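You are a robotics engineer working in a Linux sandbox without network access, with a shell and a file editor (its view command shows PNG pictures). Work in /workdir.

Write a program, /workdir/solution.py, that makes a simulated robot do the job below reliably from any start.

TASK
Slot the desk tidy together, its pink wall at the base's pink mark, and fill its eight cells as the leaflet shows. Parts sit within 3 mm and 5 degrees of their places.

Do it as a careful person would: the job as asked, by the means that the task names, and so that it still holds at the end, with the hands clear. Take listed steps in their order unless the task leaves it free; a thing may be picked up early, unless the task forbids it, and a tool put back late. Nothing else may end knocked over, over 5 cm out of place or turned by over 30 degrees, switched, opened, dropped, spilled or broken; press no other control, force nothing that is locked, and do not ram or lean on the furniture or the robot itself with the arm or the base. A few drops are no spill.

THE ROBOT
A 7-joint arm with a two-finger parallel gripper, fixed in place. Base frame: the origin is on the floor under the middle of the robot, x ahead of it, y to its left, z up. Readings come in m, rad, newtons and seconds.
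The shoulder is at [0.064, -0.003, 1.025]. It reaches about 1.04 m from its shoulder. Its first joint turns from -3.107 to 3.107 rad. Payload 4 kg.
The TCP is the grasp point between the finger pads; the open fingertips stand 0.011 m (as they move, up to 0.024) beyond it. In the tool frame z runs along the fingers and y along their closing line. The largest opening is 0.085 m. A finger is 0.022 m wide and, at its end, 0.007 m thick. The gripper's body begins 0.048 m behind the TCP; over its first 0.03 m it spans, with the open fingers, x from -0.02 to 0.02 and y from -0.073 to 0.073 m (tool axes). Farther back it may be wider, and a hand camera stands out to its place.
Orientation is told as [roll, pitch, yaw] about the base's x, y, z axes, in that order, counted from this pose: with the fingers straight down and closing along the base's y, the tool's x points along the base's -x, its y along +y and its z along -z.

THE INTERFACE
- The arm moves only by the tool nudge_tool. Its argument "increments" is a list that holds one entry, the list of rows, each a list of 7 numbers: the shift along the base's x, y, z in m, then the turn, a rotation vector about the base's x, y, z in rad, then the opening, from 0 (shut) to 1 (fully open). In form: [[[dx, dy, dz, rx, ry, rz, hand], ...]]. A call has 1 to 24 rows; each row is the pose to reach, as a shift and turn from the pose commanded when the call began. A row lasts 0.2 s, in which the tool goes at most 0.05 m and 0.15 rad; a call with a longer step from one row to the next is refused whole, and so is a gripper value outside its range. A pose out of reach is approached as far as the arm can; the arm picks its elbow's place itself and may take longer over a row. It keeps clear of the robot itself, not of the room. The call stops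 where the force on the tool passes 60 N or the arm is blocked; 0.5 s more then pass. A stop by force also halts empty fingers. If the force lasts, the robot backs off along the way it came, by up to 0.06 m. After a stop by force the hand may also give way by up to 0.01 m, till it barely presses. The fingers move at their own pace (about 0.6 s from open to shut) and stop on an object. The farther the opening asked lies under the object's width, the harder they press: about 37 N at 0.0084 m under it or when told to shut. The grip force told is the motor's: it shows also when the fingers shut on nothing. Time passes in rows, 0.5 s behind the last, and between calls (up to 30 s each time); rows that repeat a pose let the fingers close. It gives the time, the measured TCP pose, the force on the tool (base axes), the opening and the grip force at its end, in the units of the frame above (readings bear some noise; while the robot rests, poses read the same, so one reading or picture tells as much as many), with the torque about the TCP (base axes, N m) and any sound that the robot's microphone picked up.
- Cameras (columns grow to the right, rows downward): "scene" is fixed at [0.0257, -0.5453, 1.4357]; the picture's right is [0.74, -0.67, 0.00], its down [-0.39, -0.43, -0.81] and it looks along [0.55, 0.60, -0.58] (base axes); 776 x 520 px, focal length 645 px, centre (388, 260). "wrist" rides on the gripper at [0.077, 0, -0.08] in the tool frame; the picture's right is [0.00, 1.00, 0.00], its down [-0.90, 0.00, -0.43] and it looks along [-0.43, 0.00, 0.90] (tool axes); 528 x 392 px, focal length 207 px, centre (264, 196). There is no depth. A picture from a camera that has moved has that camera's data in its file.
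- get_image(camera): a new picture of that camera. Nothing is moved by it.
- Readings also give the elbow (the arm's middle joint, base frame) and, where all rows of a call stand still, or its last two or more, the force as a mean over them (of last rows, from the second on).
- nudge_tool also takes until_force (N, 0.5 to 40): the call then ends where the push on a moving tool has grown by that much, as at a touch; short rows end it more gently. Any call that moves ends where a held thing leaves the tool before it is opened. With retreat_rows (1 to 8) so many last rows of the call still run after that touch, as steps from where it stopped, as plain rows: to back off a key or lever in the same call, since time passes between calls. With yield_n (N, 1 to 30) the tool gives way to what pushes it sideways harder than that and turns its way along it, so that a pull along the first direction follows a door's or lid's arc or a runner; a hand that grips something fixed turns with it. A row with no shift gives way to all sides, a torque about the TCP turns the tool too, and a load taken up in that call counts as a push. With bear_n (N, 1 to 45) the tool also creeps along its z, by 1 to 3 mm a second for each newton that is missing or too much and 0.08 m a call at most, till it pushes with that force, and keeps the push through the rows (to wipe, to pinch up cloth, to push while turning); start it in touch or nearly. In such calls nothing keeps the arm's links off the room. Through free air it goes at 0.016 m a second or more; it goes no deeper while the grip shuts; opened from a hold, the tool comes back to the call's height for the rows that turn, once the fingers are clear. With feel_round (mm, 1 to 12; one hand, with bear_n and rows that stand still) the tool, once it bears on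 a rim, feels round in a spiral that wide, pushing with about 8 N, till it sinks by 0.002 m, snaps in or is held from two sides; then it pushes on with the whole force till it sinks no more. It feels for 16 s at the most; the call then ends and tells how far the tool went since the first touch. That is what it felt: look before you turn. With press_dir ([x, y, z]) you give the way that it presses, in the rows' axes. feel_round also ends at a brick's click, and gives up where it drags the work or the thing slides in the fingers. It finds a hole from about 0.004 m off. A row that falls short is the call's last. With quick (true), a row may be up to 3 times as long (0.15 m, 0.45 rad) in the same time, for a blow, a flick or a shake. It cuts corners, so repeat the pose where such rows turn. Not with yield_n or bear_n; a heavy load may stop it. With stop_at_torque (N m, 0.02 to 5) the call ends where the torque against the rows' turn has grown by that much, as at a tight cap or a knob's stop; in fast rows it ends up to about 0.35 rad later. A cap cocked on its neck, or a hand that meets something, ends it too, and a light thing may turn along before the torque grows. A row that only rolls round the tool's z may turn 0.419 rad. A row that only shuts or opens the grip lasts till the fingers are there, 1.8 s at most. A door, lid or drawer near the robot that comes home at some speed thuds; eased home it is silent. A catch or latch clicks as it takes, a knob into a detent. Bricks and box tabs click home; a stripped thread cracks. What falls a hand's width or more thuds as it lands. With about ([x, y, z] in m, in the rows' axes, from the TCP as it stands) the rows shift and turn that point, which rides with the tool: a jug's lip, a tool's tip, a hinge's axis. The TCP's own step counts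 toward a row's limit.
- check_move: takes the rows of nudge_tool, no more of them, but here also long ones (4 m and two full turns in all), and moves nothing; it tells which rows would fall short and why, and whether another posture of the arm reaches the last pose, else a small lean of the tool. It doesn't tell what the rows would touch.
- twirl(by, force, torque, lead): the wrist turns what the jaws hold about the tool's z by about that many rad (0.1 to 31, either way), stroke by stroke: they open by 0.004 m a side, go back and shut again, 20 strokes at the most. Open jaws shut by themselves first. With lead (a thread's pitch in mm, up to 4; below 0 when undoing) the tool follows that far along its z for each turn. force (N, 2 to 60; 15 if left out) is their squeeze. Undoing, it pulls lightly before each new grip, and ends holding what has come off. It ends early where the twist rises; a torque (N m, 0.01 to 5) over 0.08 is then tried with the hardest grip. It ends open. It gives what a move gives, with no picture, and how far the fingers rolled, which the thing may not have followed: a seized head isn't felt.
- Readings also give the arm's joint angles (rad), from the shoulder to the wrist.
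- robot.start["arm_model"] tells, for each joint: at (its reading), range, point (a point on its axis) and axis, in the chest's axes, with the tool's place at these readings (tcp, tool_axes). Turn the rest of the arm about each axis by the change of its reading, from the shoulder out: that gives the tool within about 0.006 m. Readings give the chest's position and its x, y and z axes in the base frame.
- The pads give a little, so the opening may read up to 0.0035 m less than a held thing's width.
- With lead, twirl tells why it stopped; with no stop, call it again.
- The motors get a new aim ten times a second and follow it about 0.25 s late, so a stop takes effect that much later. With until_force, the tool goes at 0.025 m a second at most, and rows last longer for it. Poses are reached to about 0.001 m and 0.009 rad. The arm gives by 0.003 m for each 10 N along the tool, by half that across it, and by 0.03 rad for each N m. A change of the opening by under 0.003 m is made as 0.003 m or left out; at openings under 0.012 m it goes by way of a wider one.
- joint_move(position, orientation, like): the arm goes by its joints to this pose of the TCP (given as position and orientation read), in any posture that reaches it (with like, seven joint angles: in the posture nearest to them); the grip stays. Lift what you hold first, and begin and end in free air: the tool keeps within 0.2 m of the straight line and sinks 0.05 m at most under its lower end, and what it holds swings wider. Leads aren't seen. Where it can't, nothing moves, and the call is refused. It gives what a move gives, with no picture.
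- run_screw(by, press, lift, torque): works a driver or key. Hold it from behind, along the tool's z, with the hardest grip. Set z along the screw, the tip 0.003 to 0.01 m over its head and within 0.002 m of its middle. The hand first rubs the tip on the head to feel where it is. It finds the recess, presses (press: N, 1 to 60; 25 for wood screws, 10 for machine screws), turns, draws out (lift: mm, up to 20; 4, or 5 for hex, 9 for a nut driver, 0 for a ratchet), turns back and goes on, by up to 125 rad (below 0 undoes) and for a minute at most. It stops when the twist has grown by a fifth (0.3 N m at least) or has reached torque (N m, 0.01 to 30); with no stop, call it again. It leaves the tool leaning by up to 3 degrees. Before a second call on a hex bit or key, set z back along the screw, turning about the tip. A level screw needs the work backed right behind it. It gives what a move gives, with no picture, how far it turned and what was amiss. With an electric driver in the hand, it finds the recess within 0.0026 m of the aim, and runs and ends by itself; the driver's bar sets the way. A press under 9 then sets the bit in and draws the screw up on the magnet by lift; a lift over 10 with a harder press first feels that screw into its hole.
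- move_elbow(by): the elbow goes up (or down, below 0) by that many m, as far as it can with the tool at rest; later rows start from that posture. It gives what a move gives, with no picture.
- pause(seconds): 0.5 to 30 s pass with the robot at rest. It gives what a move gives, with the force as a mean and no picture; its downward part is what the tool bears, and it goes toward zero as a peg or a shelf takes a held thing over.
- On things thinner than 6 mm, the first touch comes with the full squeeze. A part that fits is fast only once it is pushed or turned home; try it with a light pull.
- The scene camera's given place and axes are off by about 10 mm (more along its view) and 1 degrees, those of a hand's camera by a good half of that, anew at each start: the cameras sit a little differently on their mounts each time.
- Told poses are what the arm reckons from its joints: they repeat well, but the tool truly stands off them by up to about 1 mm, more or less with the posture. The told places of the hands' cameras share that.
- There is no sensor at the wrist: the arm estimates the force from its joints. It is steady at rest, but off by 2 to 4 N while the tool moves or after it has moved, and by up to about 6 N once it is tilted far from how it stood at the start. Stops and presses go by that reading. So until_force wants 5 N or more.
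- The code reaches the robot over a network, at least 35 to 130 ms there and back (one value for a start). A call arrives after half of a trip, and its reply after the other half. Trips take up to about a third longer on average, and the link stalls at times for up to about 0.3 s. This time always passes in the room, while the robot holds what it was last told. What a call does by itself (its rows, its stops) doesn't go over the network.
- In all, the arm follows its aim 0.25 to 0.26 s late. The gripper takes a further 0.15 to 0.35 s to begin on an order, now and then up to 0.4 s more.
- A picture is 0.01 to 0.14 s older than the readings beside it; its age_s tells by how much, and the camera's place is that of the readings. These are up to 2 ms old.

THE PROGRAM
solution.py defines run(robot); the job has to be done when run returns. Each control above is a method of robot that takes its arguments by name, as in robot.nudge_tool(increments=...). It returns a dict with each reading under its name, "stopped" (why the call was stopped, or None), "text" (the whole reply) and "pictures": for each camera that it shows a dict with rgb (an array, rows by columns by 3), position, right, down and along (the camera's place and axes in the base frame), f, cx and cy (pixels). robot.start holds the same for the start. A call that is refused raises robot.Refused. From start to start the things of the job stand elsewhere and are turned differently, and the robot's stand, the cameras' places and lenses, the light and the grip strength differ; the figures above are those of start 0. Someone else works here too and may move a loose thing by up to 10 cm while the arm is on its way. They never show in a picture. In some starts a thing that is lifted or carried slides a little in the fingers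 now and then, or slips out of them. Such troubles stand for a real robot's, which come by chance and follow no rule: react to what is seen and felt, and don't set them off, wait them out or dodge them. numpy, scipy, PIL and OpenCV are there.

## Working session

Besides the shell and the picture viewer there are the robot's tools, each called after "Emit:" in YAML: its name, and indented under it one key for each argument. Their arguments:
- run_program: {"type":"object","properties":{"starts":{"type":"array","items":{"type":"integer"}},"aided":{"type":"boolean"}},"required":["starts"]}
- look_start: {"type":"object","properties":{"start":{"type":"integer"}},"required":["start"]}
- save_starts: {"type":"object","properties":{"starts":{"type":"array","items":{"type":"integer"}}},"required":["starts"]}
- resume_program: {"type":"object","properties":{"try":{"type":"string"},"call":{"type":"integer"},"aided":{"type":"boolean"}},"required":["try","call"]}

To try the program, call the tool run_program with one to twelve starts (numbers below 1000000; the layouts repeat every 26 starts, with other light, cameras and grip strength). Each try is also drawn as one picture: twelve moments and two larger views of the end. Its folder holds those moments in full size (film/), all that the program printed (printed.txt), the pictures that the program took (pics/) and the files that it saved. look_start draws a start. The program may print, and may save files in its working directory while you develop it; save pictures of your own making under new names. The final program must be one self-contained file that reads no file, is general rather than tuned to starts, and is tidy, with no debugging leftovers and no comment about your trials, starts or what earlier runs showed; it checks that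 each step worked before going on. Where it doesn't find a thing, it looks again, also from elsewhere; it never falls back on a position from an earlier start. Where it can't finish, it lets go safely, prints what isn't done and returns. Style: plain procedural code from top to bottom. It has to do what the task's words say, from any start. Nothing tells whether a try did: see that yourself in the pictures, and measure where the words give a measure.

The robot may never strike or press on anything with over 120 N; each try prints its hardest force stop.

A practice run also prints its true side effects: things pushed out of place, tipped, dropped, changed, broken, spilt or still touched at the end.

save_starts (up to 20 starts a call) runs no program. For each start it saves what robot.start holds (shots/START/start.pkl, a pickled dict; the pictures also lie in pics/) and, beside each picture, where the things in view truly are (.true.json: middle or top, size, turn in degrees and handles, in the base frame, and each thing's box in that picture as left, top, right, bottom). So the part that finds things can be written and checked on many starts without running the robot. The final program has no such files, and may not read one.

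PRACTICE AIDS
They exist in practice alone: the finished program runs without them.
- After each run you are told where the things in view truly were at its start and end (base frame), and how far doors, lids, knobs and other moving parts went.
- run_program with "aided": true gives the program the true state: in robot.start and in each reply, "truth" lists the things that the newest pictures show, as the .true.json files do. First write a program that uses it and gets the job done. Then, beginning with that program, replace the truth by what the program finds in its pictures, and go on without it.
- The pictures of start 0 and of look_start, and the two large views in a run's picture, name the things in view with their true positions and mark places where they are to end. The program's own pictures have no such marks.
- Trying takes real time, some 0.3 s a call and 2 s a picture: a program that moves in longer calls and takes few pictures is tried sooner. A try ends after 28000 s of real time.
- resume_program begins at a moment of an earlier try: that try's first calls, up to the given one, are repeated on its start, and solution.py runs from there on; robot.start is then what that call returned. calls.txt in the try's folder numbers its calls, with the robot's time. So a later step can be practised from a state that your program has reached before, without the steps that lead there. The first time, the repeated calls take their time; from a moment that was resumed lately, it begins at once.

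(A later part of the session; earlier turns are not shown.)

```bash
cd /workdir; cat src/c_plan.py
```

```text
# ---------------------------------------------------------------- planning grips

SHOULDER, UPPER_ARM, FOREARM, WRIST = np.array([0.06, 0, 1.025]), 0.4208, 0.3143, 0.31
LONGEST_SPAN = 0.728
FULL_OPENING = 0.085
TALLEST = 0.115


def wrist_of(tool):
    return tool[:3, 3] - WRIST * tool[:3, 2] - SHOULDER


def to_numbers(tool):
    """Position, swing from upright, and the spin counted so that it never passes the last joint's stop."""
    swing = unit(np.cross((0, 0, -1), tool[:3, 2])) * np.radians(tilt(-tool[:3, 2]))
    spin, bearing = heading(Rotation.from_rotvec(-swing).apply(tool[:3, 0])), heading(wrist_of(tool))
    return np.r_[tool[:3, 3], swing[:2], np.radians(bearing + (spin - bearing + 180) % 360 - 180)]


def from_numbers(numbers):
    return twist(np.r_[numbers[:5], 0]) @ tool_pose((0, 0, 0), np.degrees(numbers[5]))


def strain(tool):
    """How awkward the pose is for the arm with its elbow up; infinite if out of reach."""
    wrist = wrist_of(tool)
    span = np.linalg.norm(wrist)
    if not 0.275 < span <= LONGEST_SPAN or wrist[0] < 0.1:
        return np.inf
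    across = unit(np.cross((0, 0, 1), wrist))
    dip = np.arccos((FOREARM ** 2 + span ** 2 - UPPER_ARM ** 2) / (2 * FOREARM * span))
    forearm = unit(wrist) * np.cos(dip) + np.cross(across, unit(wrist)) * np.sin(dip)
    bend = np.degrees(np.arccos(forearm @ tool[:3, 2]))
    hinge = unit(np.cross(forearm, tool[:3, 2]))
    roll = abs(np.degrees(np.arctan2(hinge @ tool[:3, 0], -hinge @ tool[:3, 1])))
    spin = abs(np.degrees(to_numbers(tool)[5]) - heading(wrist))
    if not 18 < bend < 110 or max(roll, spin) > 150 or hinge @ across < -0.55:
        return np.inf
    return (roll / 150) ** 2 + ramp(span, 0.7, LONGEST_SPAN) + ramp(span, 0.32, 0.275) + ramp(bend, 30, 18)


def drawn_in(tool):
    """The pose, shifted towards the robot if the arm is too short for it."""
    wrist = wrist_of(tool)
    excess = np.linalg.norm(wrist[:2]) - np.sqrt(LONGEST_SPAN ** 2 - wrist[2] ** 2) + 1e-6
    return shift(*(-max(excess, 0) * unit(wrist[:2])), 0) @ tool


def ceiling(w):
    """The height above which the hand and its load pass over everything."""
    tops = [apply(one.pose, one.corners)[:, 2].max() for one in w.things if one.placed and one.pose is not None]
    return max([w.mat + TALLEST] + tops) + 0.014


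def lowest(tool, load):
    """The lowest point of the hand and of the load, which is given in the tool's frame."""
    return apply(tool, np.vstack([hand_points(0.02), load]))[:, 2].min()


def raised(w, tool, load=np.zeros((0, 3))):
    return drawn_in(shift(0, 0, max(0, ceiling(w) - lowest(tool, load))) @ tool)


def standing(one):
    return tilt(one.pose[:3, 2]) < 30


def turns_of(one):
    """The turns about its upright that leave the thing looking the same."""
    return [turn('z', a) for a in range(0, 360, {'tube': 5, 'box': 90, 'long': 180, 'cross': 360}[one.kind])]


def level(one):
    """Rolls the model of a lying tube about its axis so that its y is level."""
    if one.kind == 'tube' and not standing(one):
        one.pose = one.pose @ turn('z', heading(one.pose[2, :2]))


def make_grip(cost, tool, width, room=0.02, tipped=np.eye(4)):
    """A way to hold a thing. The tool's pose is in the thing's frame; the closing fingers may tip the thing first."""
    return SimpleNamespace(cost=cost, tool=tool, reach=tipped @ tool, width=width,
                           opening=min(round(width + room, 3), FULL_OPENING))


def upright_grips(one):
    """Grips from above, with which the thing can be put in its place."""
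    if one.kind == 'long':
        return [make_grip((x / 24) ** 2 + lean / 40 + (27 - depth) / 12,
                          tool_pose((x * MM, 0, one.top + (24.5 - depth - lean / 20) * MM), 0, lean), one.width)
                for x in (0, -24, 24, -48) for lean in (0, 15, 30, 40, 50) for depth in (27, 19)]
    if one.kind == 'cross':
        return [make_grip(abs(x - 20) / 40 + lean / 20,
                          tool_pose((x * MM, 0, (51 + x / 4) * MM), spin, lean), one.width)
                for x in (18, 21, 24, 27, -24) for spin in (0, 180) for lean in (0, 10, 17, 24, 30)]
    back = shift(0, 0, 8 * MM - fingertip(one.width))
    return [make_grip((32 - depth) / 12 + abs(lean) / 12 + (0.02 - room) * 250,
                      tool_pose((0, 0, one.body - (depth - 8) * MM), 0, lean) @ back, one.width, room)
            for depth in (32, 27, 22, 18, 15) for lean in (0, 12, -12, 24, -24) for room in (0.02, 0.008)]


def side_grips(one, leans):
    """Grips on an item that lies."""
    return [make_grip(k / 4 + (14 - depth) / 6 + abs(share - 0.6) * 3,
                      tool_pose((0, 0, share * one.body), 0, lean) @ shift(0, 0, depth * MM - fingertip(one.width)),
                      one.width)
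            for k, lean in enumerate(leans) for depth in (13, 9, 6) for share in (0.65, 0.5, 0.8)]


def edge_grips(one, places=(0, 24, -24, 44, -44), leans=(0, 30), angles=(0, 20, -20, 45, -45)):
    """Grips on the top edge of a wall that leans, or lies with room for a finger under that edge."""
    grips = []
    for x, spin, lean, angle in itertools.product(places, (0, 180), leans, angles):
        hinge = one.top_edge @ shift(x * MM, 0, -7 * MM)
        tool = hinge @ tool_pose((0, 0, -7 * MM), spin, lean) @ shift(0, 0, -fingertip(one.width))
        grips.append(make_grip(abs(x) / 50 + lean / 30 + abs(angle) / 30, tool, one.width, 0.02 + abs(angle) / 7500,
                               hinge @ turn('x', angle) @ inverse(hinge)))
    return grips


def span_grips(one):
    """Grips across a wall that lies flat, with one fingertip at its top edge and one at its lower edge."""
    grips, slope = [], np.degrees(np.arcsin(one.top_edge[2, 0]))
    for x, face, spin, room in itertools.product((0, 24, -24, 44, -44), (90, -90), (0, 180), (0.02, 0.01)):
        height, width = (apply(one.top_edge, np.array([(x + side) * MM, 0, 0]))[2] for side in (0, 11))
        middle = shift(x * MM, 0, height / 2) @ turn('y', -slope / 2) @ turn('x', face)
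        tool = middle @ tool_pose((0, 0, -2.5 * MM), spin) @ shift(0, 0, -fingertip(width))
        grips.append(make_grip(abs(x) / 30 + (0.02 - room) * 200, tool, width, room))
    return grips


def slight_opening(one):
    return round(one.width + (0.01 if one.is_wall else 0.005), 3)


def known(w, *without):
    return [one for one in w.things if one.pose is not None and not any(one is o for o in without)]


def best_station(w, one, poses, tool, opening, obstacles, wanted):
    """Of some poses of the thing, each with a cost, the one that suits this pose of the tool best: (cost, pose)."""
    best, load = (np.inf, None), apply(inverse(tool), one.corners)
    usable = [(cost + 3 * abs((p @ tool)[2, 1]) + strain(p @ tool), p) for cost, p in poses
              if abs((p @ tool)[2, 1]) < 0.8 and (p @ tool)[2, 2] < -0.45]
    for cost, p in sorted(usable, key=lambda u: u[0]):
        if cost >= best[0]:
            break
        gap = clearance(w, apply(p @ tool, hand_points(opening)), obstacles)
        if gap > 0.3 * wanted:
            cost += 4 * ramp(gap, wanted, 0.3 * wanted) ** 2 + strain(shift(0, 0, 0.04) @ p @ tool) / 2
            cost += strain(raised(w, p @ tool, load)) / 2
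            best = min(best, (cost, p), key=lambda b: b[0])
    return best


def plan(w, one, grips, goals, without=(), seating=False):
    """The best way to take the thing to one of the goals, or None."""
    level(one)
    obstacles, least, way = known(w, one, *without) + w.scenery, np.inf, None
    starts = [(0, one.pose @ t) for t in turns_of(one)]
    for grip in sorted(grips, key=lambda g: g.cost):
        if grip.cost >= least or not goals:
            break
        effort, start = best_station(w, one, starts, grip.reach, grip.opening, obstacles, 0.009)
        if grip.cost + effort < least:
            opening, wanted = (slight_opening(one), 0.005) if seating else (grip.opening, 0.012)
            more, goal = best_station(w, one, goals, grip.tool, opening, obstacles, wanted)
            if grip.cost + effort + more < least:
                least = grip.cost + effort + more
                way = SimpleNamespace(start=start, grip=grip, goal=goal, seating=seating)
    return way


def seats_of(w, one):
    return [(0, w.base.pose @ one.seat @ t) for t in turns_of(one)]


def footprints(things):
    """A map of the table that is 0 under the things and 1 elsewhere."""
    bare = np.ones(GRID.shape[:2], np.uint8)
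    for one in things:
        cv2.fillConvexPoly(bare, cv2.convexHull(cells_of(apply(one.pose, one.corners))), 0)
    return bare


def mat_places(w, one, rest):
    """Poses, each with a cost, in which the thing has room on the mat when it rests so."""
    others = known(w, one) + w.scenery[2:]
    waiting = [o for o in others if o.is_wall and not o.placed]
    room, by_walls = (cv2.distanceTransform(footprints(group), cv2.DIST_L2, 5) * CELL for group in (others, waiting))
    room = np.minimum(room, by_walls - 0.02) * cv2.erode(1 - footprints(w.scenery[:1]), np.ones((9, 9)))
    rest = rest @ pose(-one.middle)
    rest, places = shift(0, 0, w.mat - apply(rest, one.corners)[:, 2].min()) @ rest, []
    for yaw in range(0, 360, 30):
        shape = stamp([one.corners], turn('z', yaw) @ rest, 2 * int(one.radius / CELL) + 3) > 0
        gaps = cv2.erode(room, shape.astype(np.uint8))[::14, ::14]
        for spot, gap in zip(GRID[::14, ::14][gaps > 0.015], gaps[gaps > 0.015]):
            cost = 3 * ramp(gap, 0.07, 0.015) + 2 * np.linalg.norm(spot - one.pose[:2, 3])
            places.append((cost, shift(*spot, 0) @ turn('z', yaw) @ rest))
    return places


def rack_places(w, one):
    """Poses, each with a cost, in which a wall lies flat on top of a rack."""
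    balance, places = np.array([0.004 if one.kind == 'cross' else 0, 0, 0.46 * one.top_edge[2, 3] - 0.003]), []
    for rack, yaw, face in itertools.product(w.scenery[2:], range(0, 360, 30), (90, -90)):
        place = rack.pose @ shift(0, 0, rack.top + one.width / 2) @ turn('z', yaw) @ turn('x', face) @ pose(-balance)
        if clearance(w, apply(place, one.corners), known(w, one)) > 0.008:
            places.append((np.linalg.norm(place[:3, 3] - one.pose[:3, 3]) + yaw % 180 / 180, place))
    return places


def plan_stand(w, one, without=()):
    """A plan to set the thing upright on the bare mat."""
    if one.is_wall:
        grips = edge_grips(one)
    else:
        grips = upright_grips(one) if standing(one) else side_grips(one, (-45, -55, -37))
    return plan(w, one, grips, mat_places(w, one, np.eye(4)), without)


def plan_lay(w, one, without=()):
    """A plan to lay the thing where it can be taken to be set upright: an item on the mat, a wall on a rack."""
    if one.is_wall:
        grips, places, next_grips = span_grips(one), rack_places(w, one), edge_grips(one, [0], [0], (45, -45))
    else:
        grips = side_grips(one, (90, -90, 105, -105, 75, -75, 120, -120))
        places = [(cost, p @ turn('z', a)) for cost, p in mat_places(w, one, turn('y', 90)) for a in (0, 180)]
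        next_grips = [SimpleNamespace(reach=turn('z', a) @ g.reach, opening=g.opening)
                      for g in side_grips(one, [-45])[3:4] for a in (0, 180)]
    obstacles = known(w, one, *without) + w.scenery[1:]
    goals = [(min(best_station(w, one, [place], g.reach, g.opening, obstacles, 0.012)[0] for g in next_grips), place[1])
             for place in places]
    return plan(w, one, grips, [goal for goal in goals if goal[0] < np.inf], without)


def plan_step(w, one, without=()):
    """The next move that brings the thing nearer to its seat, or None."""
    if not standing(one):
        return plan_stand(w, one, without) or plan_lay(w, one, without)
    way = plan(w, one, upright_grips(one), seats_of(w, one), without, seating=True)
    return way or (None if one.is_wall else plan_stand(w, one, without))


def in_the_way(w, one):
    """The loose items that may keep the hand from the thing, the likeliest first."""
    loose = [o for o in known(w, one) if not o.is_wall and not o.placed]
    loose.sort(key=lambda o: clearance(w, apply(o.pose, o.middle)[None], [one])
               + 0.1 * np.linalg.norm(o.pose[:3, 3] - one.pose[:3, 3]))
    yield from (other for other in loose[:4] if plan_step(w, one, [other]))
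    yield from loose
```

```bash
cd /workdir; cat src/d_motion.py src/e_find.py src/f_steps.py
```

```text
# ---------------------------------------------------------------- moving

HOME = tool_pose((0.52, 0.1, 1.08), 0)
ELBOW_UP = [0.2, 0.5, 0, 1.3, 0, 1.3, 0]
FINGERS_DOWN = np.diag([-1, 1, -1])


class Setback(Exception):
    """A step didn't work; the message says how."""


def measured(w):
    return pose(w.reply['position'], Rotation.from_euler('xyz', w.reply['orientation']).as_matrix() @ FINGERS_DOWN)


def between(start, end, step):
    """The poses from one to the other, at most a row apart."""
    a, b = to_numbers(start), to_numbers(end)
    count = int(max(np.linalg.norm(b[:3] - a[:3]) / step, np.linalg.norm(b[3:] - a[3:]) / 0.12)) + 1
    return [from_numbers(a + (b - a) * k / count) for k in range(1, count + 1)]


def rows_for(w, poses):
    return [[[*map(float, p[:3, 3] - w.aim[:3, 3]), *map(float, untwist(p @ inverse(w.aim))[3:]),
              float(w.opening / FULL_OPENING)] for p in poses]]


def drive(w, waypoints, touch=None, step=0.035):
    """Goes through the poses in straight lines. Tells whether it got there without a stop."""
    poses = [p for a, b in zip([w.aim] + waypoints, waypoints) for p in between(a, b, step)]
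    guard = {'until_force': touch} if touch else {}
    for k in range(0, len(poses), 22):
        batch = poses[k:k + 22]
        w.reply = w.robot.nudge_tool(increments=rows_for(w, batch + batch[-1:]), **guard)
        miss = untwist(inverse(batch[-1]) @ measured(w))
        if w.reply['stopped'] or np.linalg.norm(miss[:3]) > 0.012 or np.linalg.norm(miss[3:]) > 0.08:
            w.aim = measured(w)
            return False
        w.aim = batch[-1]
    return True


def set_opening(w, opening, expected=None):
    """Moves the fingers and waits for them. Tells whether they came to the expected width."""
    w.opening = opening
    for _ in range(3):
        w.reply = w.robot.nudge_tool(increments=rows_for(w, [w.aim] * 2))
        if abs(w.reply['grip_width'] - (expected or opening)) < 0.002:
            return True
    return False


def swing_to(w, goal):
    """Goes by the joints, high above the table, into the posture with the elbow up."""
    orientation = Rotation.from_matrix(goal[:3, :3] @ FINGERS_DOWN).as_euler('xyz')
    w.reply = w.robot.joint_move(position=goal[:3, 3].tolist(), orientation=orientation.tolist(), like=ELBOW_UP)
    w.aim = measured(w)


def load_of(w):
    """The held thing's corners in the tool's frame."""
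    return apply(inverse(w.grip), w.held.corners) if w.held else np.zeros((0, 3))


def upright_path(w, tool):
    """From the pose straight up until the hand and its load are above everything."""
    rise = raised(w, tool, load_of(w))[2, 3] - tool[2, 3]
    return [drawn_in(shift(0, 0, z) @ tool) for z in np.linspace(0, rise, int(rise / 0.03) + 2)]


def check_grip(w):
    if w.held and w.reply['grip_width'] < w.held.width - 0.004:
        lost, w.held = w.held, None
        lost.pose = None
        raise Setback(f'the {lost.name} slipped out of the fingers')


def move(w, waypoints):
    """A move through free air."""
    arrived = drive(w, waypoints)
    check_grip(w)
    if not arrived:
        raise Setback('the arm stopped short')
    w.aim = w.aim @ twist(0.3 * untwist(inverse(w.aim) @ measured(w)))


def travel(w, goal):
    """Goes up, across above everything, and down to the pose."""
    up, down = upright_path(w, w.aim), upright_path(w, goal)[::-1]
    across = [raised(w, p, load_of(w)) for p in between(up[-1], down[0], 0.034)]
    move(w, up[1:] + across + down[1:])


def look(w):
    view = make_view(w.robot.get_image(camera='wrist')['pictures']['wrist'], w.reply['grip_width'])
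    if w.held:
        w.held.pose = tool_of(w, view) @ inverse(w.grip)
    return view


# ---------------------------------------------------------------- finding things

# Tool poses by the base: x and y from its middle, height, spin, lean and side.
CLOSE_LOOKS = [(-0.04, 0, 0.9, 0, 0, 0), (0, -0.02, 0.9, -80, 0, 0), (-0.03, 0.02, 0.9, -30, -15, 20),
               (-0.04, -0.03, 0.9, 20, 25, -20), (0, 0.02, 0.9, 80, 0, 0)]
WIDE_LOOKS = [(-0.03, 0.22, 1.0, 20, 15, 0), (-0.16, 0.32, 1.02, 10, 0, 0), (-0.15, 0.02, 1.04, 0, 0, 0),
              (-0.16, -0.3, 1.02, -10, 0, 0), (-0.03, -0.38, 1.0, -10, 10, 0), (-0.03, -0.2, 1.0, -10, 10, 0)]
TABLE, MAT, BASE_TOP = 0.74, 0.746, 0.761


def make_parts():
    """All parts in the leaflet's order, each with its seat in the base's frame."""
    parts = []
    for colour, height, x in (('teal', 64, 48), ('yellow', 52, 0), ('pink', 40, -48)):
        parts.append(make_long_wall(colour, height))
        parts[-1].seat = shift(x * MM, 0, 0) @ turn('z', 90)
    for number, y in enumerate((0, 96, -96, 48, -48)):
        parts.append(make_cross_wall(number + 1))
        parts[-1].seat = shift(0, y * MM, 0)
    items = {one.colour: one for one in make_items()}
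    for colour, x, y in (('green', 24, 72), ('orange', 24, 24), ('purple', 24, -24), ('blue', 24, -72),
                         ('black', -24, 24), ('red', -24, 72), ('yellow', -24, -24), ('teal', -24, -72)):
        parts.append(items[colour])
        parts[-1].seat = shift(x * MM, y * MM, 0)
    return parts


def make_scenery(w, middle, depth, length):
    """The mat, the racks, and a slope that keeps the hand off what stands behind the mat."""
    mat = thing('mat', 'mat', 'wood', [block('wood', (-depth / 2, depth / 2), (-length / 2, length / 2), (-6, 0))])
    slope = thing('slope', 'slope', 'wood', [piece('wood', [(depth / 2 + x, y, z) for y in (-900, 900)
                                                            for x, z in ((0, 0), (400, 0), (400, 500))])])
    mat.pose = slope.pose = middle
    scenery = [mat, slope]
    for one in w.things:
        if one.kind in ('long', 'cross') and one.pose is not None:
            scenery.append(thing('rack', 'rack', 'wood', [block('wood', (-45, 45), (-11.5, 11.5), (0, 22))]))
            scenery[-1].pose = shift(*one.pose[:2, 3], w.mat) @ turn('z', heading(one.pose[:, 0]))
    return scenery


def look_from(w, x, y, height, *angles):
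    travel(w, drawn_in(tool_pose(np.r_[w.base.pose[:2, 3] + (x, y), height], *angles)))
    view = look(w)
    w.offsets.append(view.told[:3, 3] - w.reply['position'])
    return view


def spot_base(w):
    """Looks for the base from high up, from one place after another."""
    for x, y in ((0, 0), (0.06, -0.15), (0.06, 0.15), (-0.1, -0.3), (-0.1, 0.3)):
        travel(w, shift(x, y, 0) @ HOME)
        view = look(w)
        w.offset = view.told[:3, 3] - w.reply['position']
        if find_base(w, [view], w.base, BASE_TOP) > 0.4:
            w.base.pose = shift(*w.base.pose[:2, 3], BASE_TOP) @ turn('z', heading(w.base.pose[:, 0]))
            return view
    raise Setback('the base was not found')


def get_bearings(w):
    """Finds the base, learns from it how the camera sits and sees colours, and finds all the parts."""
    views = [spot_base(w)]
    balance_colours(w, views, w.base)
    for place in CLOSE_LOOKS:
        views.append(look_from(w, *place))
        calibrate(w, views, w.base, (12, 8, 4, 3, 2))
    balance_colours(w, views, w.base)
    wide = [look_from(w, *place) for place in WIDE_LOOKS]
    w.offset = np.mean(w.offsets, axis=0)
    if calibrate(w, views + wide, w.base, (6, 4, 3, 2, 2)) < 0.4:
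        raise Setback('the camera could not be calibrated on the base')
    w.table, w.mat = TABLE + w.base.pose[2, 3] - BASE_TOP, MAT + w.base.pose[2, 3] - BASE_TOP
    w.scenery = make_scenery(w, *find_mat(w, views[:1] + wide))
    locate(w, views[:1] + wide)
    w.scenery = make_scenery(w, *find_mat(w, views[:1] + wide))


def known(w, *without):
    return [one for one in w.things if one.pose is not None and not any(one is o for o in without)]


def overlaps(one, others):
    """Whether the thing's core reaches into another thing."""
    core = apply(one.pose, one.middle + np.linspace(0, 0.7, 5)[:, None, None] * (one.corners - one.middle))
    return any(((apply(inverse(o.pose), core) @ o.hull[:, :3].T + o.hull[:, 3]).max(-1) < 0.002).any() for o in others)


def locate(w, views):
    """Searches the views for all things whose place isn't known."""
    for name, group in itertools.groupby([o for o in w.things if o.pose is None], lambda o: (o.kind, o.colour)):
        group = list(group)
        results = search(w, views, group[0], known(w), 2 + 2 * len(group))
        for one in group:
            while results and one.pose is None:
                rating, one.pose = results.pop(0)
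                if rating < 0.2 or overlaps(one, known(w, one)):
                    one.pose = None
        places = sorted((o.pose for o in group if o.pose is not None),
                        key=lambda p: np.linalg.norm(p[:3, 3] - w.base.pose[:3, 3]))
        for one, place in itertools.zip_longest(group, places):
            one.pose = place


def survey(w):
    """Looks all over the table for the things whose place isn't known."""
    set_opening(w, FULL_OPENING)
    locate(w, [look_from(w, *place) for place in WIDE_LOOKS])


def refit_tidy(w, views):
    """Follows the base and the walls on it, which may have been pushed a little."""
    placed = [one for one in w.things if one.placed]
    frame, before = [one for one in placed if one.kind in ('base', 'long', 'cross')], w.base.pose
    items = [one for one in placed if one.kind in ('box', 'tube')]
    share = fit(w, views, frame, known(w, *frame), slack_of(3, 3, 0.1, yaw=1.5), (8, 5, 3, 2), before)
    for one in items:
        one.pose = w.base.pose @ inverse(before) @ one.pose
    return share


def refit_held(w, view):
    """Finds how the thing sits in the fingers. It is taken to have slid only if that fits the picture better."""
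    one, tool, others, spans = w.held, tool_of(w, view), known(w, w.held), (10, 6, 4, 3, 2)
    starts = [tool @ shift(x * MM, 0, z * MM) @ turn('y', pivot) @ inverse(w.grip)
              for x, z, pivot in ((0, 0, 0), (6, 0, 0), (-6, 0, 0), (0, 8, 0), (0, 4, 7), (0, 4, -7))]
    rating = best_fit(w, [view], one, others, starts[:1], slack_of(0.5, 0.3, 0.5, 0.3, 0.3, 0.5), spans, tool)
    unslid = one.pose
    slid = best_fit(w, [view], one, others, starts, slack_of(3, 0.3, 3, 0.3, 4, 0.6), spans, tool)
    rating, one.pose = (slid, one.pose) if slid > 1.15 * rating else (rating, unslid)
    w.grip = inverse(one.pose) @ tool
    return rating


def refit_loose(w, views, one):
    """Finds exactly where a thing rests whose place is roughly known. Gives a rating by the last view."""
    settle(w, views, one, known(w, one), (10, 6, 4, 3, 2))
    return best_fit(w, views[-1:], one, known(w, one), [one.pose], slack_of(0.3, 0.3, 0.3, 0.1, 0.1, 0.3), (2,))


# ---------------------------------------------------------------- handling

def pick(w, one, grip):
    """Looks at the thing from close by, and takes it."""
    w.opening = wide_opening(one)
    rise = apply(one.pose, one.corners)[:, 2].max() + 0.012 - lowest(one.pose @ grip, load_of(w))
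    travel(w, raised(w, shift(0, 0, rise + 0.04) @ one.pose @ grip))
    views = []
    for _ in range(2):
        views.append(look(w))
        if refit_loose(w, views, one) < 0.2:
            one.pose = None
            raise Setback(f'the {one.name} is no longer where it was')
        if len(views) == 1:
            move(w, [drawn_in(shift(0, 0, rise) @ one.pose @ grip)])
    if not drive(w, [drawn_in(shift(0, 0, rise - 0.004) @ one.pose @ grip), one.pose @ grip], touch=9):
        raise Setback(f'the fingers met something on their way to the {one.name}')
    if not set_opening(w, 0, one.width - 0.0005):
        set_opening(w, wide_opening(one))
        raise Setback(f'the fingers did not close on the {one.name} as they should')
    w.held, w.grip, one.placed = one, grip, False


def release(w, opening):
    one = w.held
    one.pose = measured(w) @ inverse(w.grip)
    set_opening(w, opening)
    w.held = None


def line_up(w, goal):
    """Looks at the held thing and the tidy, and brings the thing to a pose given in the base's frame."""
    view = look(w)
    refit_held(w, view)
    refit_tidy(w, [view])
    move(w, [drawn_in(w.base.pose @ goal @ w.grip)])


def slot_long_wall(w, seat):
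    """Leans the wall so that one edge of its tabs finds the slots, draws it home and rights it."""
    slots = pose(seat[:3, 3])

    def leaning(x, y, z, lean):
        return slots @ shift(x * MM, y * MM, z * MM) @ turn('y', -lean) @ shift(3 * MM, 0, 9 * MM) @ inverse(slots) @ seat

    def follow(*stations):
        return drive(w, [w.base.pose @ leaning(*s) @ w.grip for s in stations], touch=18, step=0.003)

    travel(w, w.base.pose @ leaning(0, 0, 35, 16) @ w.grip)
    line_up(w, leaning(0, 0, 8, 16))
    line_up(w, leaning(0, 0, 4, 16))
    follow((0, 0, -2.3, 16), (-2, 1.2, -2.8, 16), (-4, -1.2, -3.2, 16), (-5.5, 0, -3.6, 16))
    follow((-4.5, 0, -4.5, 11), (-4, 0, -6, 6))
    follow((-3.5, 0, -8, 2), (-3, 0, -10.5, 0))


def slot_cross_wall(w, seat):
    travel(w, w.base.pose @ shift(0, 0, 0.07) @ seat @ w.grip)
    line_up(w, shift(0, 0, 0.04) @ seat)
    line_up(w, shift(0, 0, 0.036) @ seat)
    drive(w, [w.base.pose @ shift(0, 0, -0.002) @ seat @ w.grip], touch=10, step=0.004)


def fill_cell(w, seat):
    travel(w, w.base.pose @ shift(0, 0, 0.1) @ seat @ w.grip)
    line_up(w, shift(0, 0, 0.07) @ seat)
    line_up(w, shift(0, 0, 0.066) @ seat)
    drive(w, [w.base.pose @ shift(0, 0, -0.001) @ seat @ w.grip], touch=7, step=0.005)


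def set_down(w, goal):
    """Puts the held thing on the mat."""
    travel(w, shift(0, 0, 0.03) @ goal @ w.grip)
    refit_held(w, look(w))
    move(w, [shift(0, 0, 0.012) @ goal @ w.grip])
    drive(w, [shift(0, 0, -0.002) @ goal @ w.grip], touch=7, step=0.004)
    one = w.held
    release(w, wide_opening(one))
    one.pose = goal


def misfit(w, one):
    """How far the thing is from its seat: m and degrees."""
    misses = [untwist(inverse(seat @ pose(one.middle)) @ one.pose @ pose(one.middle)) for _, seat in seats_of(w, one)]
    miss = min(misses, key=lambda m: np.linalg.norm(m[3:]))
    return np.linalg.norm(miss[:3]), np.degrees(np.linalg.norm(miss[3:5] if one.kind == 'tube' else miss[3:]))


def inspect(w, one):
    """Backs away from a part that has been put in, and looks whether it sits in its place."""
    move(w, upright_path(w, w.aim)[1:])
    set_opening(w, FULL_OPENING)
    view = look(w)
    refit_tidy(w, [view])
    fit(w, [view], [one], known(w, one), slack_of(3, 3, 3, 3, 3, 3), (8, 5, 3, 2))
    distance, angle = misfit(w, one)
    one.placed = True


def advance(w, one):
    """Makes one move that brings the part nearer to its seat."""
    if one.pose is None:
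        survey(w)
        return
    way, seating = plan_step(w, one)
    if not way:
        one, seating = in_the_way(w, one), False
        way = one and (plan_stand(w, one) or plan_lay(w, one))
        if not way:
            raise Setback('there is no room for the hand')
    one.pose, grip, goal = way
    seat = inverse(w.base.pose) @ goal
    pick(w, one, grip)
    if not seating:
        set_down(w, goal)
        return
    {'long': slot_long_wall, 'cross': slot_cross_wall}.get(one.kind, fill_cell)(w, seat)
    release(w, slight_opening(one))
    if one.kind == 'long':
        for slot in w.base.pieces:
            if slot.colour == 'hole' and abs(slot.corners[:, 0].mean() - seat[0, 3]) < 0.01:
                slot.colour = 'wood'
    inspect(w, one)


def make_world(robot):
    base = make_base()
    base.placed = True
    return SimpleNamespace(robot=robot, reply=robot.start, aim=None, opening=FULL_OPENING, held=None, grip=None,
                           offset=np.zeros(3), offsets=[], mount=MOUNT, balance=np.ones(3), table=TABLE, mat=MAT,
                           base=base, things=[base] + make_parts(), scenery=[])


def work(w):
    for one in w.things:
        for _ in range(6):
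            if one.placed:
                break
            try:
                advance(w, one)
            except Setback as setback:
                print(setback)
                if w.held:
                    raise


def run(robot):
    w = make_world(robot)
    swing_to(w, HOME)
    get_bearings(w)
    work(w)
    travel(w, HOME)
```

```bash
cd /workdir; for f in build.py tail.py ed.py dev.py t8.py q9.py x_tol.py; do echo "#### $f"; cat $f; done
```

```text
#### build.py
import glob,sys,base64,os
src=''.join(open(f).read() for f in sorted(glob.glob('/workdir/src/*.py')))
open('/workdir/sol.py','w').write(src)
a=sys.argv[1:]
if a[:1]==['final']: open('/workdir/solution.py','w').write(src); sys.exit()
extra=''; res=None
for x in a:
    if x.endswith('.pkl'): res=(int(os.path.basename(x)[1:-4]),base64.b64encode(open(x,'rb').read()).decode())
    elif x.endswith('.py'): extra=open(x).read()
open('/workdir/solution.py','w').write(src+f'\n_EXTRA={extra!r}\n_RESUME={res!r}\n'+open('/workdir/tail.py').read())
#### tail.py


# ======== development wrapper
import pickle as _pk, time as _tm, traceback as _tb, sys as _sys
np.set_printoptions(suppress=True, precision=1, linewidth=200)
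_L = []; _W = [None]; _S = dict(n=0, truth={}, rec=[], depth=0)
def _log(*a):
    _L.append(f"{_S['n']:4d} " + ' ' * _S['depth'] + ' '.join(str(x) for x in a))
class _Rec:
    def __init__(s, robot): s._r = robot; s.start = robot.start; s.Refused = robot.Refused; _S['rec'].append(('start', {}, s._strip(robot.start)))
    def _strip(s, r): return {k: ({c: {a: b for a, b in p.items() if a != 'rgb'} for c, p in v.items()} if k == 'pictures' else v) for k, v in r.items()}
    def __getattr__(s, name):
        def call(**kw):
            try: r = getattr(s._r, name)(**kw)
            except Exception as e:
                _log('REFUSED', name, e); _S['rec'].append((name, kw, str(e))); raise
            _S['n'] += 1; _S['rec'].append((name, kw, s._strip(r)))
            t = r.get('truth')
            if t: _S['truth'] = t['things'] if isinstance(t, dict) else t
            if r.get('stopped'): _log('STOP', r['stopped'][:150])
            for l in r.get('text', '').split('\n'):
                if l.split(':')[0] not in r and not l.startswith('joints allow') and name == 'nudge_tool' and not r.get('stopped'): _log('TEXT', l[:170])
            return r
        return call
def _true(one):
    if one is None or one.pose is None or not _S['truth']: return ''
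    c = apply(one.pose, one.middle)
    T = [t for t in _S['truth'] if (('cross' in t['name']) if one.kind == 'cross' else one.colour in t['name'].split()[:2] and ('wall' in t['name']) == (one.kind == 'long'))]
    if not T: return 'notruth'
    t = min(T, key=lambda t: np.linalg.norm(c - t['centre']))
    return f"err{(c - t['centre']) * 1000} tilt {tilt(one.pose[:3, 2]):.1f}/{t['tilt']} yaw {heading(one.pose[:, 0]):.1f}/{t['yaw']}"
def _six(m): v = untwist(m); return np.r_[v[:3] * 1000, np.degrees(v[3:])]
def _wrap(name, pre=None, post=None):
    if name not in globals(): return
    f = globals()[name]
    def g(*a, **k):
        keep = pre(*a, **k) if pre else None
        _S['depth'] += 1
        try: r = f(*a, **k)
        except Setback as e:
            if getattr(e, 'said', 0) == 0: _log('SETBACK', e); e.said = 1
            raise
        finally: _S['depth'] -= 1
        if post: post(r, keep, *a, **k)
        return r
    globals()[name] = g
def _save(w):
    r, w.robot = w.robot, None
    try: _pk.dump(w, open(f"w{_S['n']}.pkl", 'wb'))
    finally: w.robot = r
def _adv(w, one): _W[0] = w; _save(w); _log('== ADVANCE', one.name, 't', w.reply['clock'], 'cpu', round(_tm.process_time()))
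def _drv(r, k, w, way, touch=None, **kw):
    e = _six(inverse(way[-1]) @ measured(w)); d = (measured(w)[:3, 3] - way[-1][:3, 3]) * 1000
    if touch or not r or np.abs(e[:3]).max() > 1.5 or np.abs(e[3:]).max() > 0.8:
        _log('drive', r, 'touch', touch, 'miss', d, e[3:], 'F', np.array(w.reply['contact_force']), 'w', w.reply['grip_width'], *(['J', np.array(w.reply['joint angles'])] if not r and not touch else []))
def _pick(w, one, grip, *a):
    _log('pick', one.name, 'at', one.pose[:3, 3] * 1000, 'grip', grip[:3, 3] * 1000, 'lean', round(tilt(-grip[:3, 2])), 'spin', round(np.degrees(to_numbers(one.pose @ grip)[5])))
def _loc(r, k, w, *a):
    for o in k: _log('located', o.name, None if o.pose is None else apply(o.pose, o.middle) * 1000, _true(o))
_wrap('advance', _adv)
_wrap('drive', None, _drv)
_wrap('pick', _pick)
_wrap('locate', lambda w, *a: [o for o in w.things if o.pose is None], _loc)
_wrap('search', None, lambda r, k, w, v, one, *a: _log('search', one.name, [round(float(x[0]), 2) for x in r[:8]]))
_wrap('calibrate', None, lambda r, k, w, v, *a: len(v) > 6 and _log('calibrate', round(r, 2), w.base.pose[:3, 3] * 1000, round(heading(w.base.pose[:, 0]), 2)))
_wrap('set_opening', None, lambda r, k, w, o, *a: o == 0 and _log('grip', w.reply['grip_width'], w.reply['grasp_force']))
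_wrap('refit_loose', lambda w, v, one: one.pose, lambda r, k, w, v, one: _log('loose', one.name, round(r, 2), _six(inverse(k) @ one.pose), _true(one)))
_wrap('refit_held', lambda w, *a: w.grip, lambda r, k, w, *a: _log('held', round(r, 2), _six(k @ inverse(w.grip)), _true(w.held)))
_wrap('refit_tidy', lambda w, *a: w.base.pose, lambda r, k, w, *a: _log('tidy', round(r, 2), _six(inverse(k) @ w.base.pose)[[0, 1, 2, 5]]))
_wrap('misfit', None, lambda r, k, w, one: _log('misfit', one.name, round(r[0] * 1000, 1), round(r[1], 1), _true(one)))
exec(_EXTRA)
_run = run
def run(robot):
    try:
        if _RESUME:
            w = _pk.loads(__import__('base64').b64decode(_RESUME[1])); _S['n'] = _RESUME[0]; w.robot = _Rec(robot); work(w); travel(w, HOME)
        else: _run(_Rec(robot))
    except BaseException:
        _log(_tb.format_exc()); print("CRASH", _L[-1][-200:] if "SystemExit" not in _L[-1] else "")
    finally:
        open('log.txt', 'w').write('\n'.join(_L) + '\n'); _pk.dump(_S['rec'], open('rec.pkl', 'wb'))
#### ed.py
def sub(f,a,b,n=1):
    import glob
    f=glob.glob('/workdir/src/'+f+'*')[0] if len(f)==1 else '/workdir/'+f
    s=open(f).read(); assert s.count(a)>=1,(f,a); assert n!=1 or s.count(a)==1,('many',a); open(f,'w').write(s.replace(a,b))
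def func(f,name,new):
    """replace a whole top-level function"""
    import glob,re
    f=glob.glob('/workdir/src/'+f+'*')[0]; s=open(f).read()
    m=re.search(r'^def '+name+r'\(.*?(?=\n\n\n|\n?\Z)',s,re.S|re.M); assert m,name
    new=new.strip('\n')
    open(f,'w').write(s[:m.start()]+new+s[m.end():] if new else s[:m.start()-3]+s[m.end():])
#### dev.py
import pickle,glob,time,sys,os
import numpy as np,cv2
np.set_printoptions(suppress=True,precision=2,linewidth=190)
SRC=''.join(open(f).read() for f in sorted(glob.glob('/workdir/src/*.py')))
open('/workdir/sol.py','w').write(SRC)
from sol import *
def truths(t): return t['things'] if isinstance(t,dict) else t
def load(d):
    L=pickle.load(open(d+'/log.pkl','rb'))
    V=[make_view(p,r['grip_width']) for c,p,r,t in L if c=='wrist']
    off=np.mean([v.told[:3,3]-l[2]['position'] for v,l in zip(V,[l for l in L if l[0]=='wrist'])],0)
    w=SimpleNamespace(offset=off,mount=MOUNT.copy(),balance=np.ones(3))
    T={}
    for l in L:
        for t in truths(l[3]): T[t['name']+(str(round(t['centre'][1],2)) if 'cross' in t['name'] else '')]=t
    return w,V,T
def draw(w,view,group,others=[],sc=2,span=2):
    im=np.clip(shade(w,view,'rgb'),0,255).astype(np.uint8); im=cv2.resize(im,None,fx=sc,fy=sc,interpolation=cv2.INTER_CUBIC)
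    fr=cv2.resize(shade(w,view,'free'),None,fx=sc,fy=sc); im[(fr>0.2)&(fr<0.8)]=(255,255,0)
    for g in group:
        P,px,n,c=outline(w,view,[g],[o for o in group+others if o is not g])
        if not len(P): continue
        o,s=find_edges(w,view,px,n,c,span)
        for q,oo,ss in zip(px,o,s):
            cv2.circle(im,tuple(np.round((q+.5)*sc-.5).astype(int).tolist()),1 if sc>2 else 0,(0,255,255) if ss>0.35 and abs(oo)<1 else (255,0,0),-1)
    return im
def save(ims,cols=2,name='v/m.png'):
    h=max(i.shape[0] for i in ims); wd=max(i.shape[1] for i in ims); W=np.zeros((h*((len(ims)+cols-1)//cols),wd*cols,3),np.uint8)
    for k,i in enumerate(ims): W[k//cols*h:k//cols*h+i.shape[0],k%cols*wd:k%cols*wd+i.shape[1]]=i
    cv2.imwrite('/workdir/'+name,W[...,::-1])
kit=make_items
def true_scene(T,P):
    S=[]; b=make_base(); b.pose=P; S.append(b)
    for c,h in (('pink',40),('yellow',52),('teal',64)):
        t=T[f'long {c} wall']; o=make_long_wall(c,h); o.pose=shift(*t['centre'][:2],0.755)@turn('z',90); S.append(o)
    for k,(n,t) in enumerate([(n,t) for n,t in T.items() if 'cross' in n]):
        o=make_cross_wall(k); o.pose=shift(*t['centre'][:2],0.746); S.append(o)
    for o in kit():
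        t=[t for n,t in T.items() if n.split()[0]==o.colour and 'wall' not in n][0]; o.true=t
        if t['foot_top_z'][1]-t['foot_top_z'][0]<0.05:
            o.lying=True; o.pose=shift(*t['centre'])@turn('z',(t['yaw']+180 if o.kind=='box' else 180+(t['yaw']%180-90)))@turn('y',90)@shift(0,0,-o.top/2)
        else: o.lying=False; o.pose=shift(*t['centre'])@turn('z',t['yaw'])@shift(0,0,-o.top/2)
        S.append(o)
    return S

def crop(w,v,o,oth,sc=5,half=45):
    c=project(w,v,apply(o.pose,o.middle)).astype(int); im=draw(w,v,[o],oth,sc=sc); im=np.pad(im,((half*sc,)*2,(half*sc,)*2,(0,0)))
    c=np.clip(c,0,[527,391]); return im[c[1]*sc:(c[1]+2*half)*sc,c[0]*sc:(c[0]+2*half)*sc]

def rec_of(d):
    d=glob.glob(f'/workdir/runs/{d:03d}_*')[0] if isinstance(d,int) else d
    R=pickle.load(open(d+'/rec.pkl','rb')); return d,[r for r in R if not isinstance(r[2],str)]
class Run:
    """Views and states of a recorded try."""
    def __init__(s,d,first=0):
        s.d,s.R=rec_of(d); s.first=first
    def pic(s,n,cam='wrist'):
        p=dict(s.R[n-s.first][2]['pictures'][cam]); F=sorted(glob.glob(f'{s.d}/pics/*_{cam}.png'),key=lambda f:int(os.path.basename(f).split('_')[0])); K=[k for k in s.looks() if cam in s.R[k-s.first][2]['pictures']]
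        p['rgb']=cv2.imread(F[len(F)-len(K)+K.index(n)])[...,::-1].copy(); return p
    def view(s,n): return make_view(s.pic(n),s.R[n-s.first-1][2].get('grip_width',0.085))
    def looks(s): return [n+s.first for n,r in enumerate(s.R) if r[0]=='get_image']
    def states(s): return sorted(int(os.path.basename(f)[1:-4]) for f in glob.glob(s.d+'/w*.pkl'))
    def w(s,n): return pickle.load(open(f'{s.d}/w{n}.pkl','rb'))
class Replay:
    Refused=RuntimeError
    def __init__(s,run,n=0): s.run=run; s.n=n; s.start=run.R[n-run.first][2]
    def __getattr__(s,name):
        def call(**kw):
            s.n+=1
            if s.n-s.run.first>=len(s.run.R): raise StopIteration('end of record')
            nm,_,r=s.run.R[s.n-s.run.first]
            if nm!=name: raise StopIteration(f'diverged at {s.n}: {name} for {nm}')
            r=dict(r)
            if name=='get_image': r['pictures']={kw['camera']:s.run.pic(s.n,kw['camera'])}
            return r
        return call
def byname(w,n): return [o for o in w.things if o.name.startswith(n)][0]
def wire(w,v,things,sc=3,im=None,col=(0,255,0)):
    im=cv2.resize(np.clip(v.rgb*w.balance*1.2,0,255).astype(np.uint8),None,fx=sc,fy=sc,interpolation=cv2.INTER_CUBIC) if im is None else im
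    for o in things:
        for p in o.pieces:
            for q in project(w,v,apply(o.pose,p.corners)): cv2.circle(im,tuple(np.round((q+.5)*sc-.5).astype(int).tolist()),2,col,-1)
    return im
def cut(im,c,sc,hw,hh=None):
    hh=hh or hw; im=np.pad(im,((hh*sc,)*2,(hw*sc,)*2,(0,0))); c=np.clip(np.array(c).astype(int),0,[527,391]); return im[c[1]*sc:(c[1]+2*hh)*sc,c[0]*sc:(c[0]+2*hw)*sc]
import sol
def replay(r,n,hook=None,fn=None):
    """Re-runs a recorded try from a saved state; hook(name,call,w,args,result) after each refit."""
    w=r.w(n); w.robot=Replay(r,n); old={}
    def wrap(name):
        f=old[name]=getattr(sol,name)
        def g(w,*a,**k):
            res=f(w,*a,**k)
            if hook: hook(name,w.robot.n,w,a,res)
            return res
        setattr(sol,name,g)
    for name in ('refit_held','refit_tidy','refit_loose','misfit'): wrap(name)
    try: (fn or sol.work)(w)
    except StopIteration as e: pass
    finally:
        for k,f in old.items(): setattr(sol,k,f)
    return w
#### t8.py
from dev import *
from t6 import layout
def world(k):
    T=layout(k); pk=T['long pink wall']['centre']; bx,by=pk[0]-0.025,pk[1]-0.285
    w=SimpleNamespace(table=0.74,mat=0.746); w.base=make_base(); w.base.pose=shift(bx,by,0.761); w.base.placed=True
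    P=make_parts(); w.things=[w.base]+P
    for o in P:
        if o.kind=='long': o.pose=shift(*T[f'long {o.colour} wall']['centre'][:2],0.755)@turn('z',90)
        elif o.kind=='cross': o.pose=shift(bx+0.075,by-0.135-0.05*int(o.name[-1]),0.746)
        else:
            t=[t for n,t in T.items() if n.split()[0]==o.colour and 'wall' not in n][0]
            if t['tilt']>45:
                want=180 if t['centre'][0]<0.5 else -90
                a=want+(t['yaw']-want+45)%90-45
                o.pose=shift(*t['centre'])@turn('z',a)@turn('y',90)@shift(0,0,-o.top/2)
            else: o.pose=shift(*t['centre'])@turn('y',-t['tilt'])@turn('z',t['yaw'])@shift(0,0,-o.top/2)
    w.scenery=make_scenery(w,shift(bx,by,0.746),318,836)
    return w,P
def desc(w,o,way,seat):
    s,g,e=way; ob=obstacles_for(w,o)
    a=clearance(w,apply(s@g,hand_points(wide_opening(o))),ob); b=clearance(w,apply(e@g,hand_points(slight_opening(o) if seat else wide_opening(o))),ob)
    n=to_numbers(s@g); m=to_numbers(e@g)
    return f"{o.name[:6] if o.kind!='cross' else 'X'}{'' if seat else '>>'}[{g[0,3]*1000:.0f},{(o.top-g[2,3])*1000:.0f},L{tilt(-g[:3,2]):.0f} s{np.degrees(n[5]):.0f}/{np.degrees(m[5]):.0f} c{a*1000:.0f}/{b*1000:.1f}]"
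if __name__=='__main__':
  for k in map(int,sys.argv[1:]):
    w,P=world(k); t0=time.time(); line=[]
    for o in P:
        for it in range(6):
            way,seat=plan_step(w,o); m=o
            if not way:
                m=in_the_way(w,o); seat=False; way=plan_stand(w,m) or plan_lay(w,m); line.append('BLOCK')
                if not way: line.append('FAIL '+o.name); break
            if not seat or k==0 or o.kind=='long' or it>0: line.append(desc(w,m,way,seat)+('' if seat else str((way[2][:2,3]-w.base.pose[:2,3]).round(2).tolist())))
            m.pose=way[2]
            if seat: o.placed=True; break
        else: line.append('LOOP')
        o.pose=w.base.pose@o.seat
    print(k,round(time.time()-t0),' '.join(line),flush=True)
#### q9.py
from dev import *
from q8 import D,creases
X,Z,P=(g.ravel() for g in np.meshgrid(np.arange(-3.5,3.6,.25),np.arange(-2,10,.33),np.arange(-7,7.1,.25)))
def est(w,view,one,grip,floor=0.05):
    tool=tool_of(w,view); one.pose=tool@inverse(grip); cam=camera_of(w,view)
    pts=creases(one); hand=make_hand(0.012); hand.pose=tool
    world=apply(one.pose,pts); reach=np.linalg.norm(world-cam[:3,3],axis=1)
    pts=pts[cast([one,hand],cam[:3,3],unit(world-cam[:3,3]))[0]>reach-0.001]
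    g=np.linalg.norm(cv2.Sobel(cv2.blur(np.log(shade(w,view,'rgb')+40),(5,1)),-1,0,1,ksize=1),axis=2)
    g=(g/(cv2.dilate(g,np.ones((5,1)))+floor))**2
    r=pts-grip[:3,3]; c,s=np.cos(np.radians(P))[:,None],np.sin(np.radians(P))[:,None]
    m=grip[:3,3]+np.stack([c*r[:,0]+s*r[:,2]+X[:,None]*MM,0*c+r[:,1],c*r[:,2]-s*r[:,0]-Z[:,None]*MM],-1)
    px=project(w,view,apply(one.pose,m)); sc=sample(g,px)
    a=6*sc.sum(1)-0.5*((X/0.8)**2+(Z/0.6)**2+(P/0.25)**2); b=6*sc.sum(1)-0.5*((X/1.)**2+((Z-4.5)/1.5)**2+(P/3)**2)
    return [(q.max(),X[q.argmax()],Z[q.argmax()],P[q.argmax()],sc[q.argmax()]) for q in (a,b)]
last=None
for d in D:
    w,v=d['w'],d['view']; one=w.held; a,b=est(w,v,one,d['grip'])
    tr=(apply(inverse(one.pose),np.array(d['t']['centre']))-one.middle)*1000; slid=tr[2]<-2.8
    key=(d['s'],one.name)
    if key!=last: print(f"\n{d['s']} {one.name[:3]}{one.name[-1]} n{len(a[4])}",end=' '); last=key
    print(f"{b[0]-a[0]:+.0f}"+(f"[SLID {b[1]:.1f} {b[2]:.1f} {b[3]:.1f}]" if slid else f"/{a[4].mean():.1f}"),end=' ')
#### x_tol.py
def work(w):
    one=[o for o in w.things if not o.placed][0]
    way,_=plan_step(w,one); one.pose,grip,goal=way; seat=inverse(w.base.pose)@goal
    pick(w,one,grip)
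    travel(w, w.base.pose @ shift(0, 0, 0.07) @ seat @ w.grip)
    move(w,[w.base.pose @ shift(0, 0, 0.04) @ seat @ w.grip]); refit_tidy(w,[look(w)])
    for A,dx in ((2.5,0),(2.5,1.5),(2.5,-1.5),(2.5,3),(2.5,-3),(2.5,4),(2.5,-4),(4.5,0),(4.5,4),(4.5,-4),(4.5,5.5),(4.5,-5.5)):
        at=lambda z,x=0: w.base.pose @ shift((dx-1.2+x)*MM, 0, z*MM) @ seat @ w.grip
        move(w,[at(35)]); f0=np.array(w.reply['contact_force'])
        drive(w,[at(31),at(30,A),at(29,-A),at(28,A/2),at(27,0),at(26,0)],step=0.0015); v=look(w); T=[t['centre'] for t in _S['truth'] if 'cross' in t['name'] and abs(t['centre'][1]-0.258)<0.01]
        _log('DX',A,dx,'F',np.array(w.reply['contact_force'])-f0,'miss',(measured(w)[:3,3]-at(26)[:3,3])*1000,_true(one),T)
        move(w,[at(36)]); v=look(w); refit_tidy(w,[v])
    raise SystemExit
```

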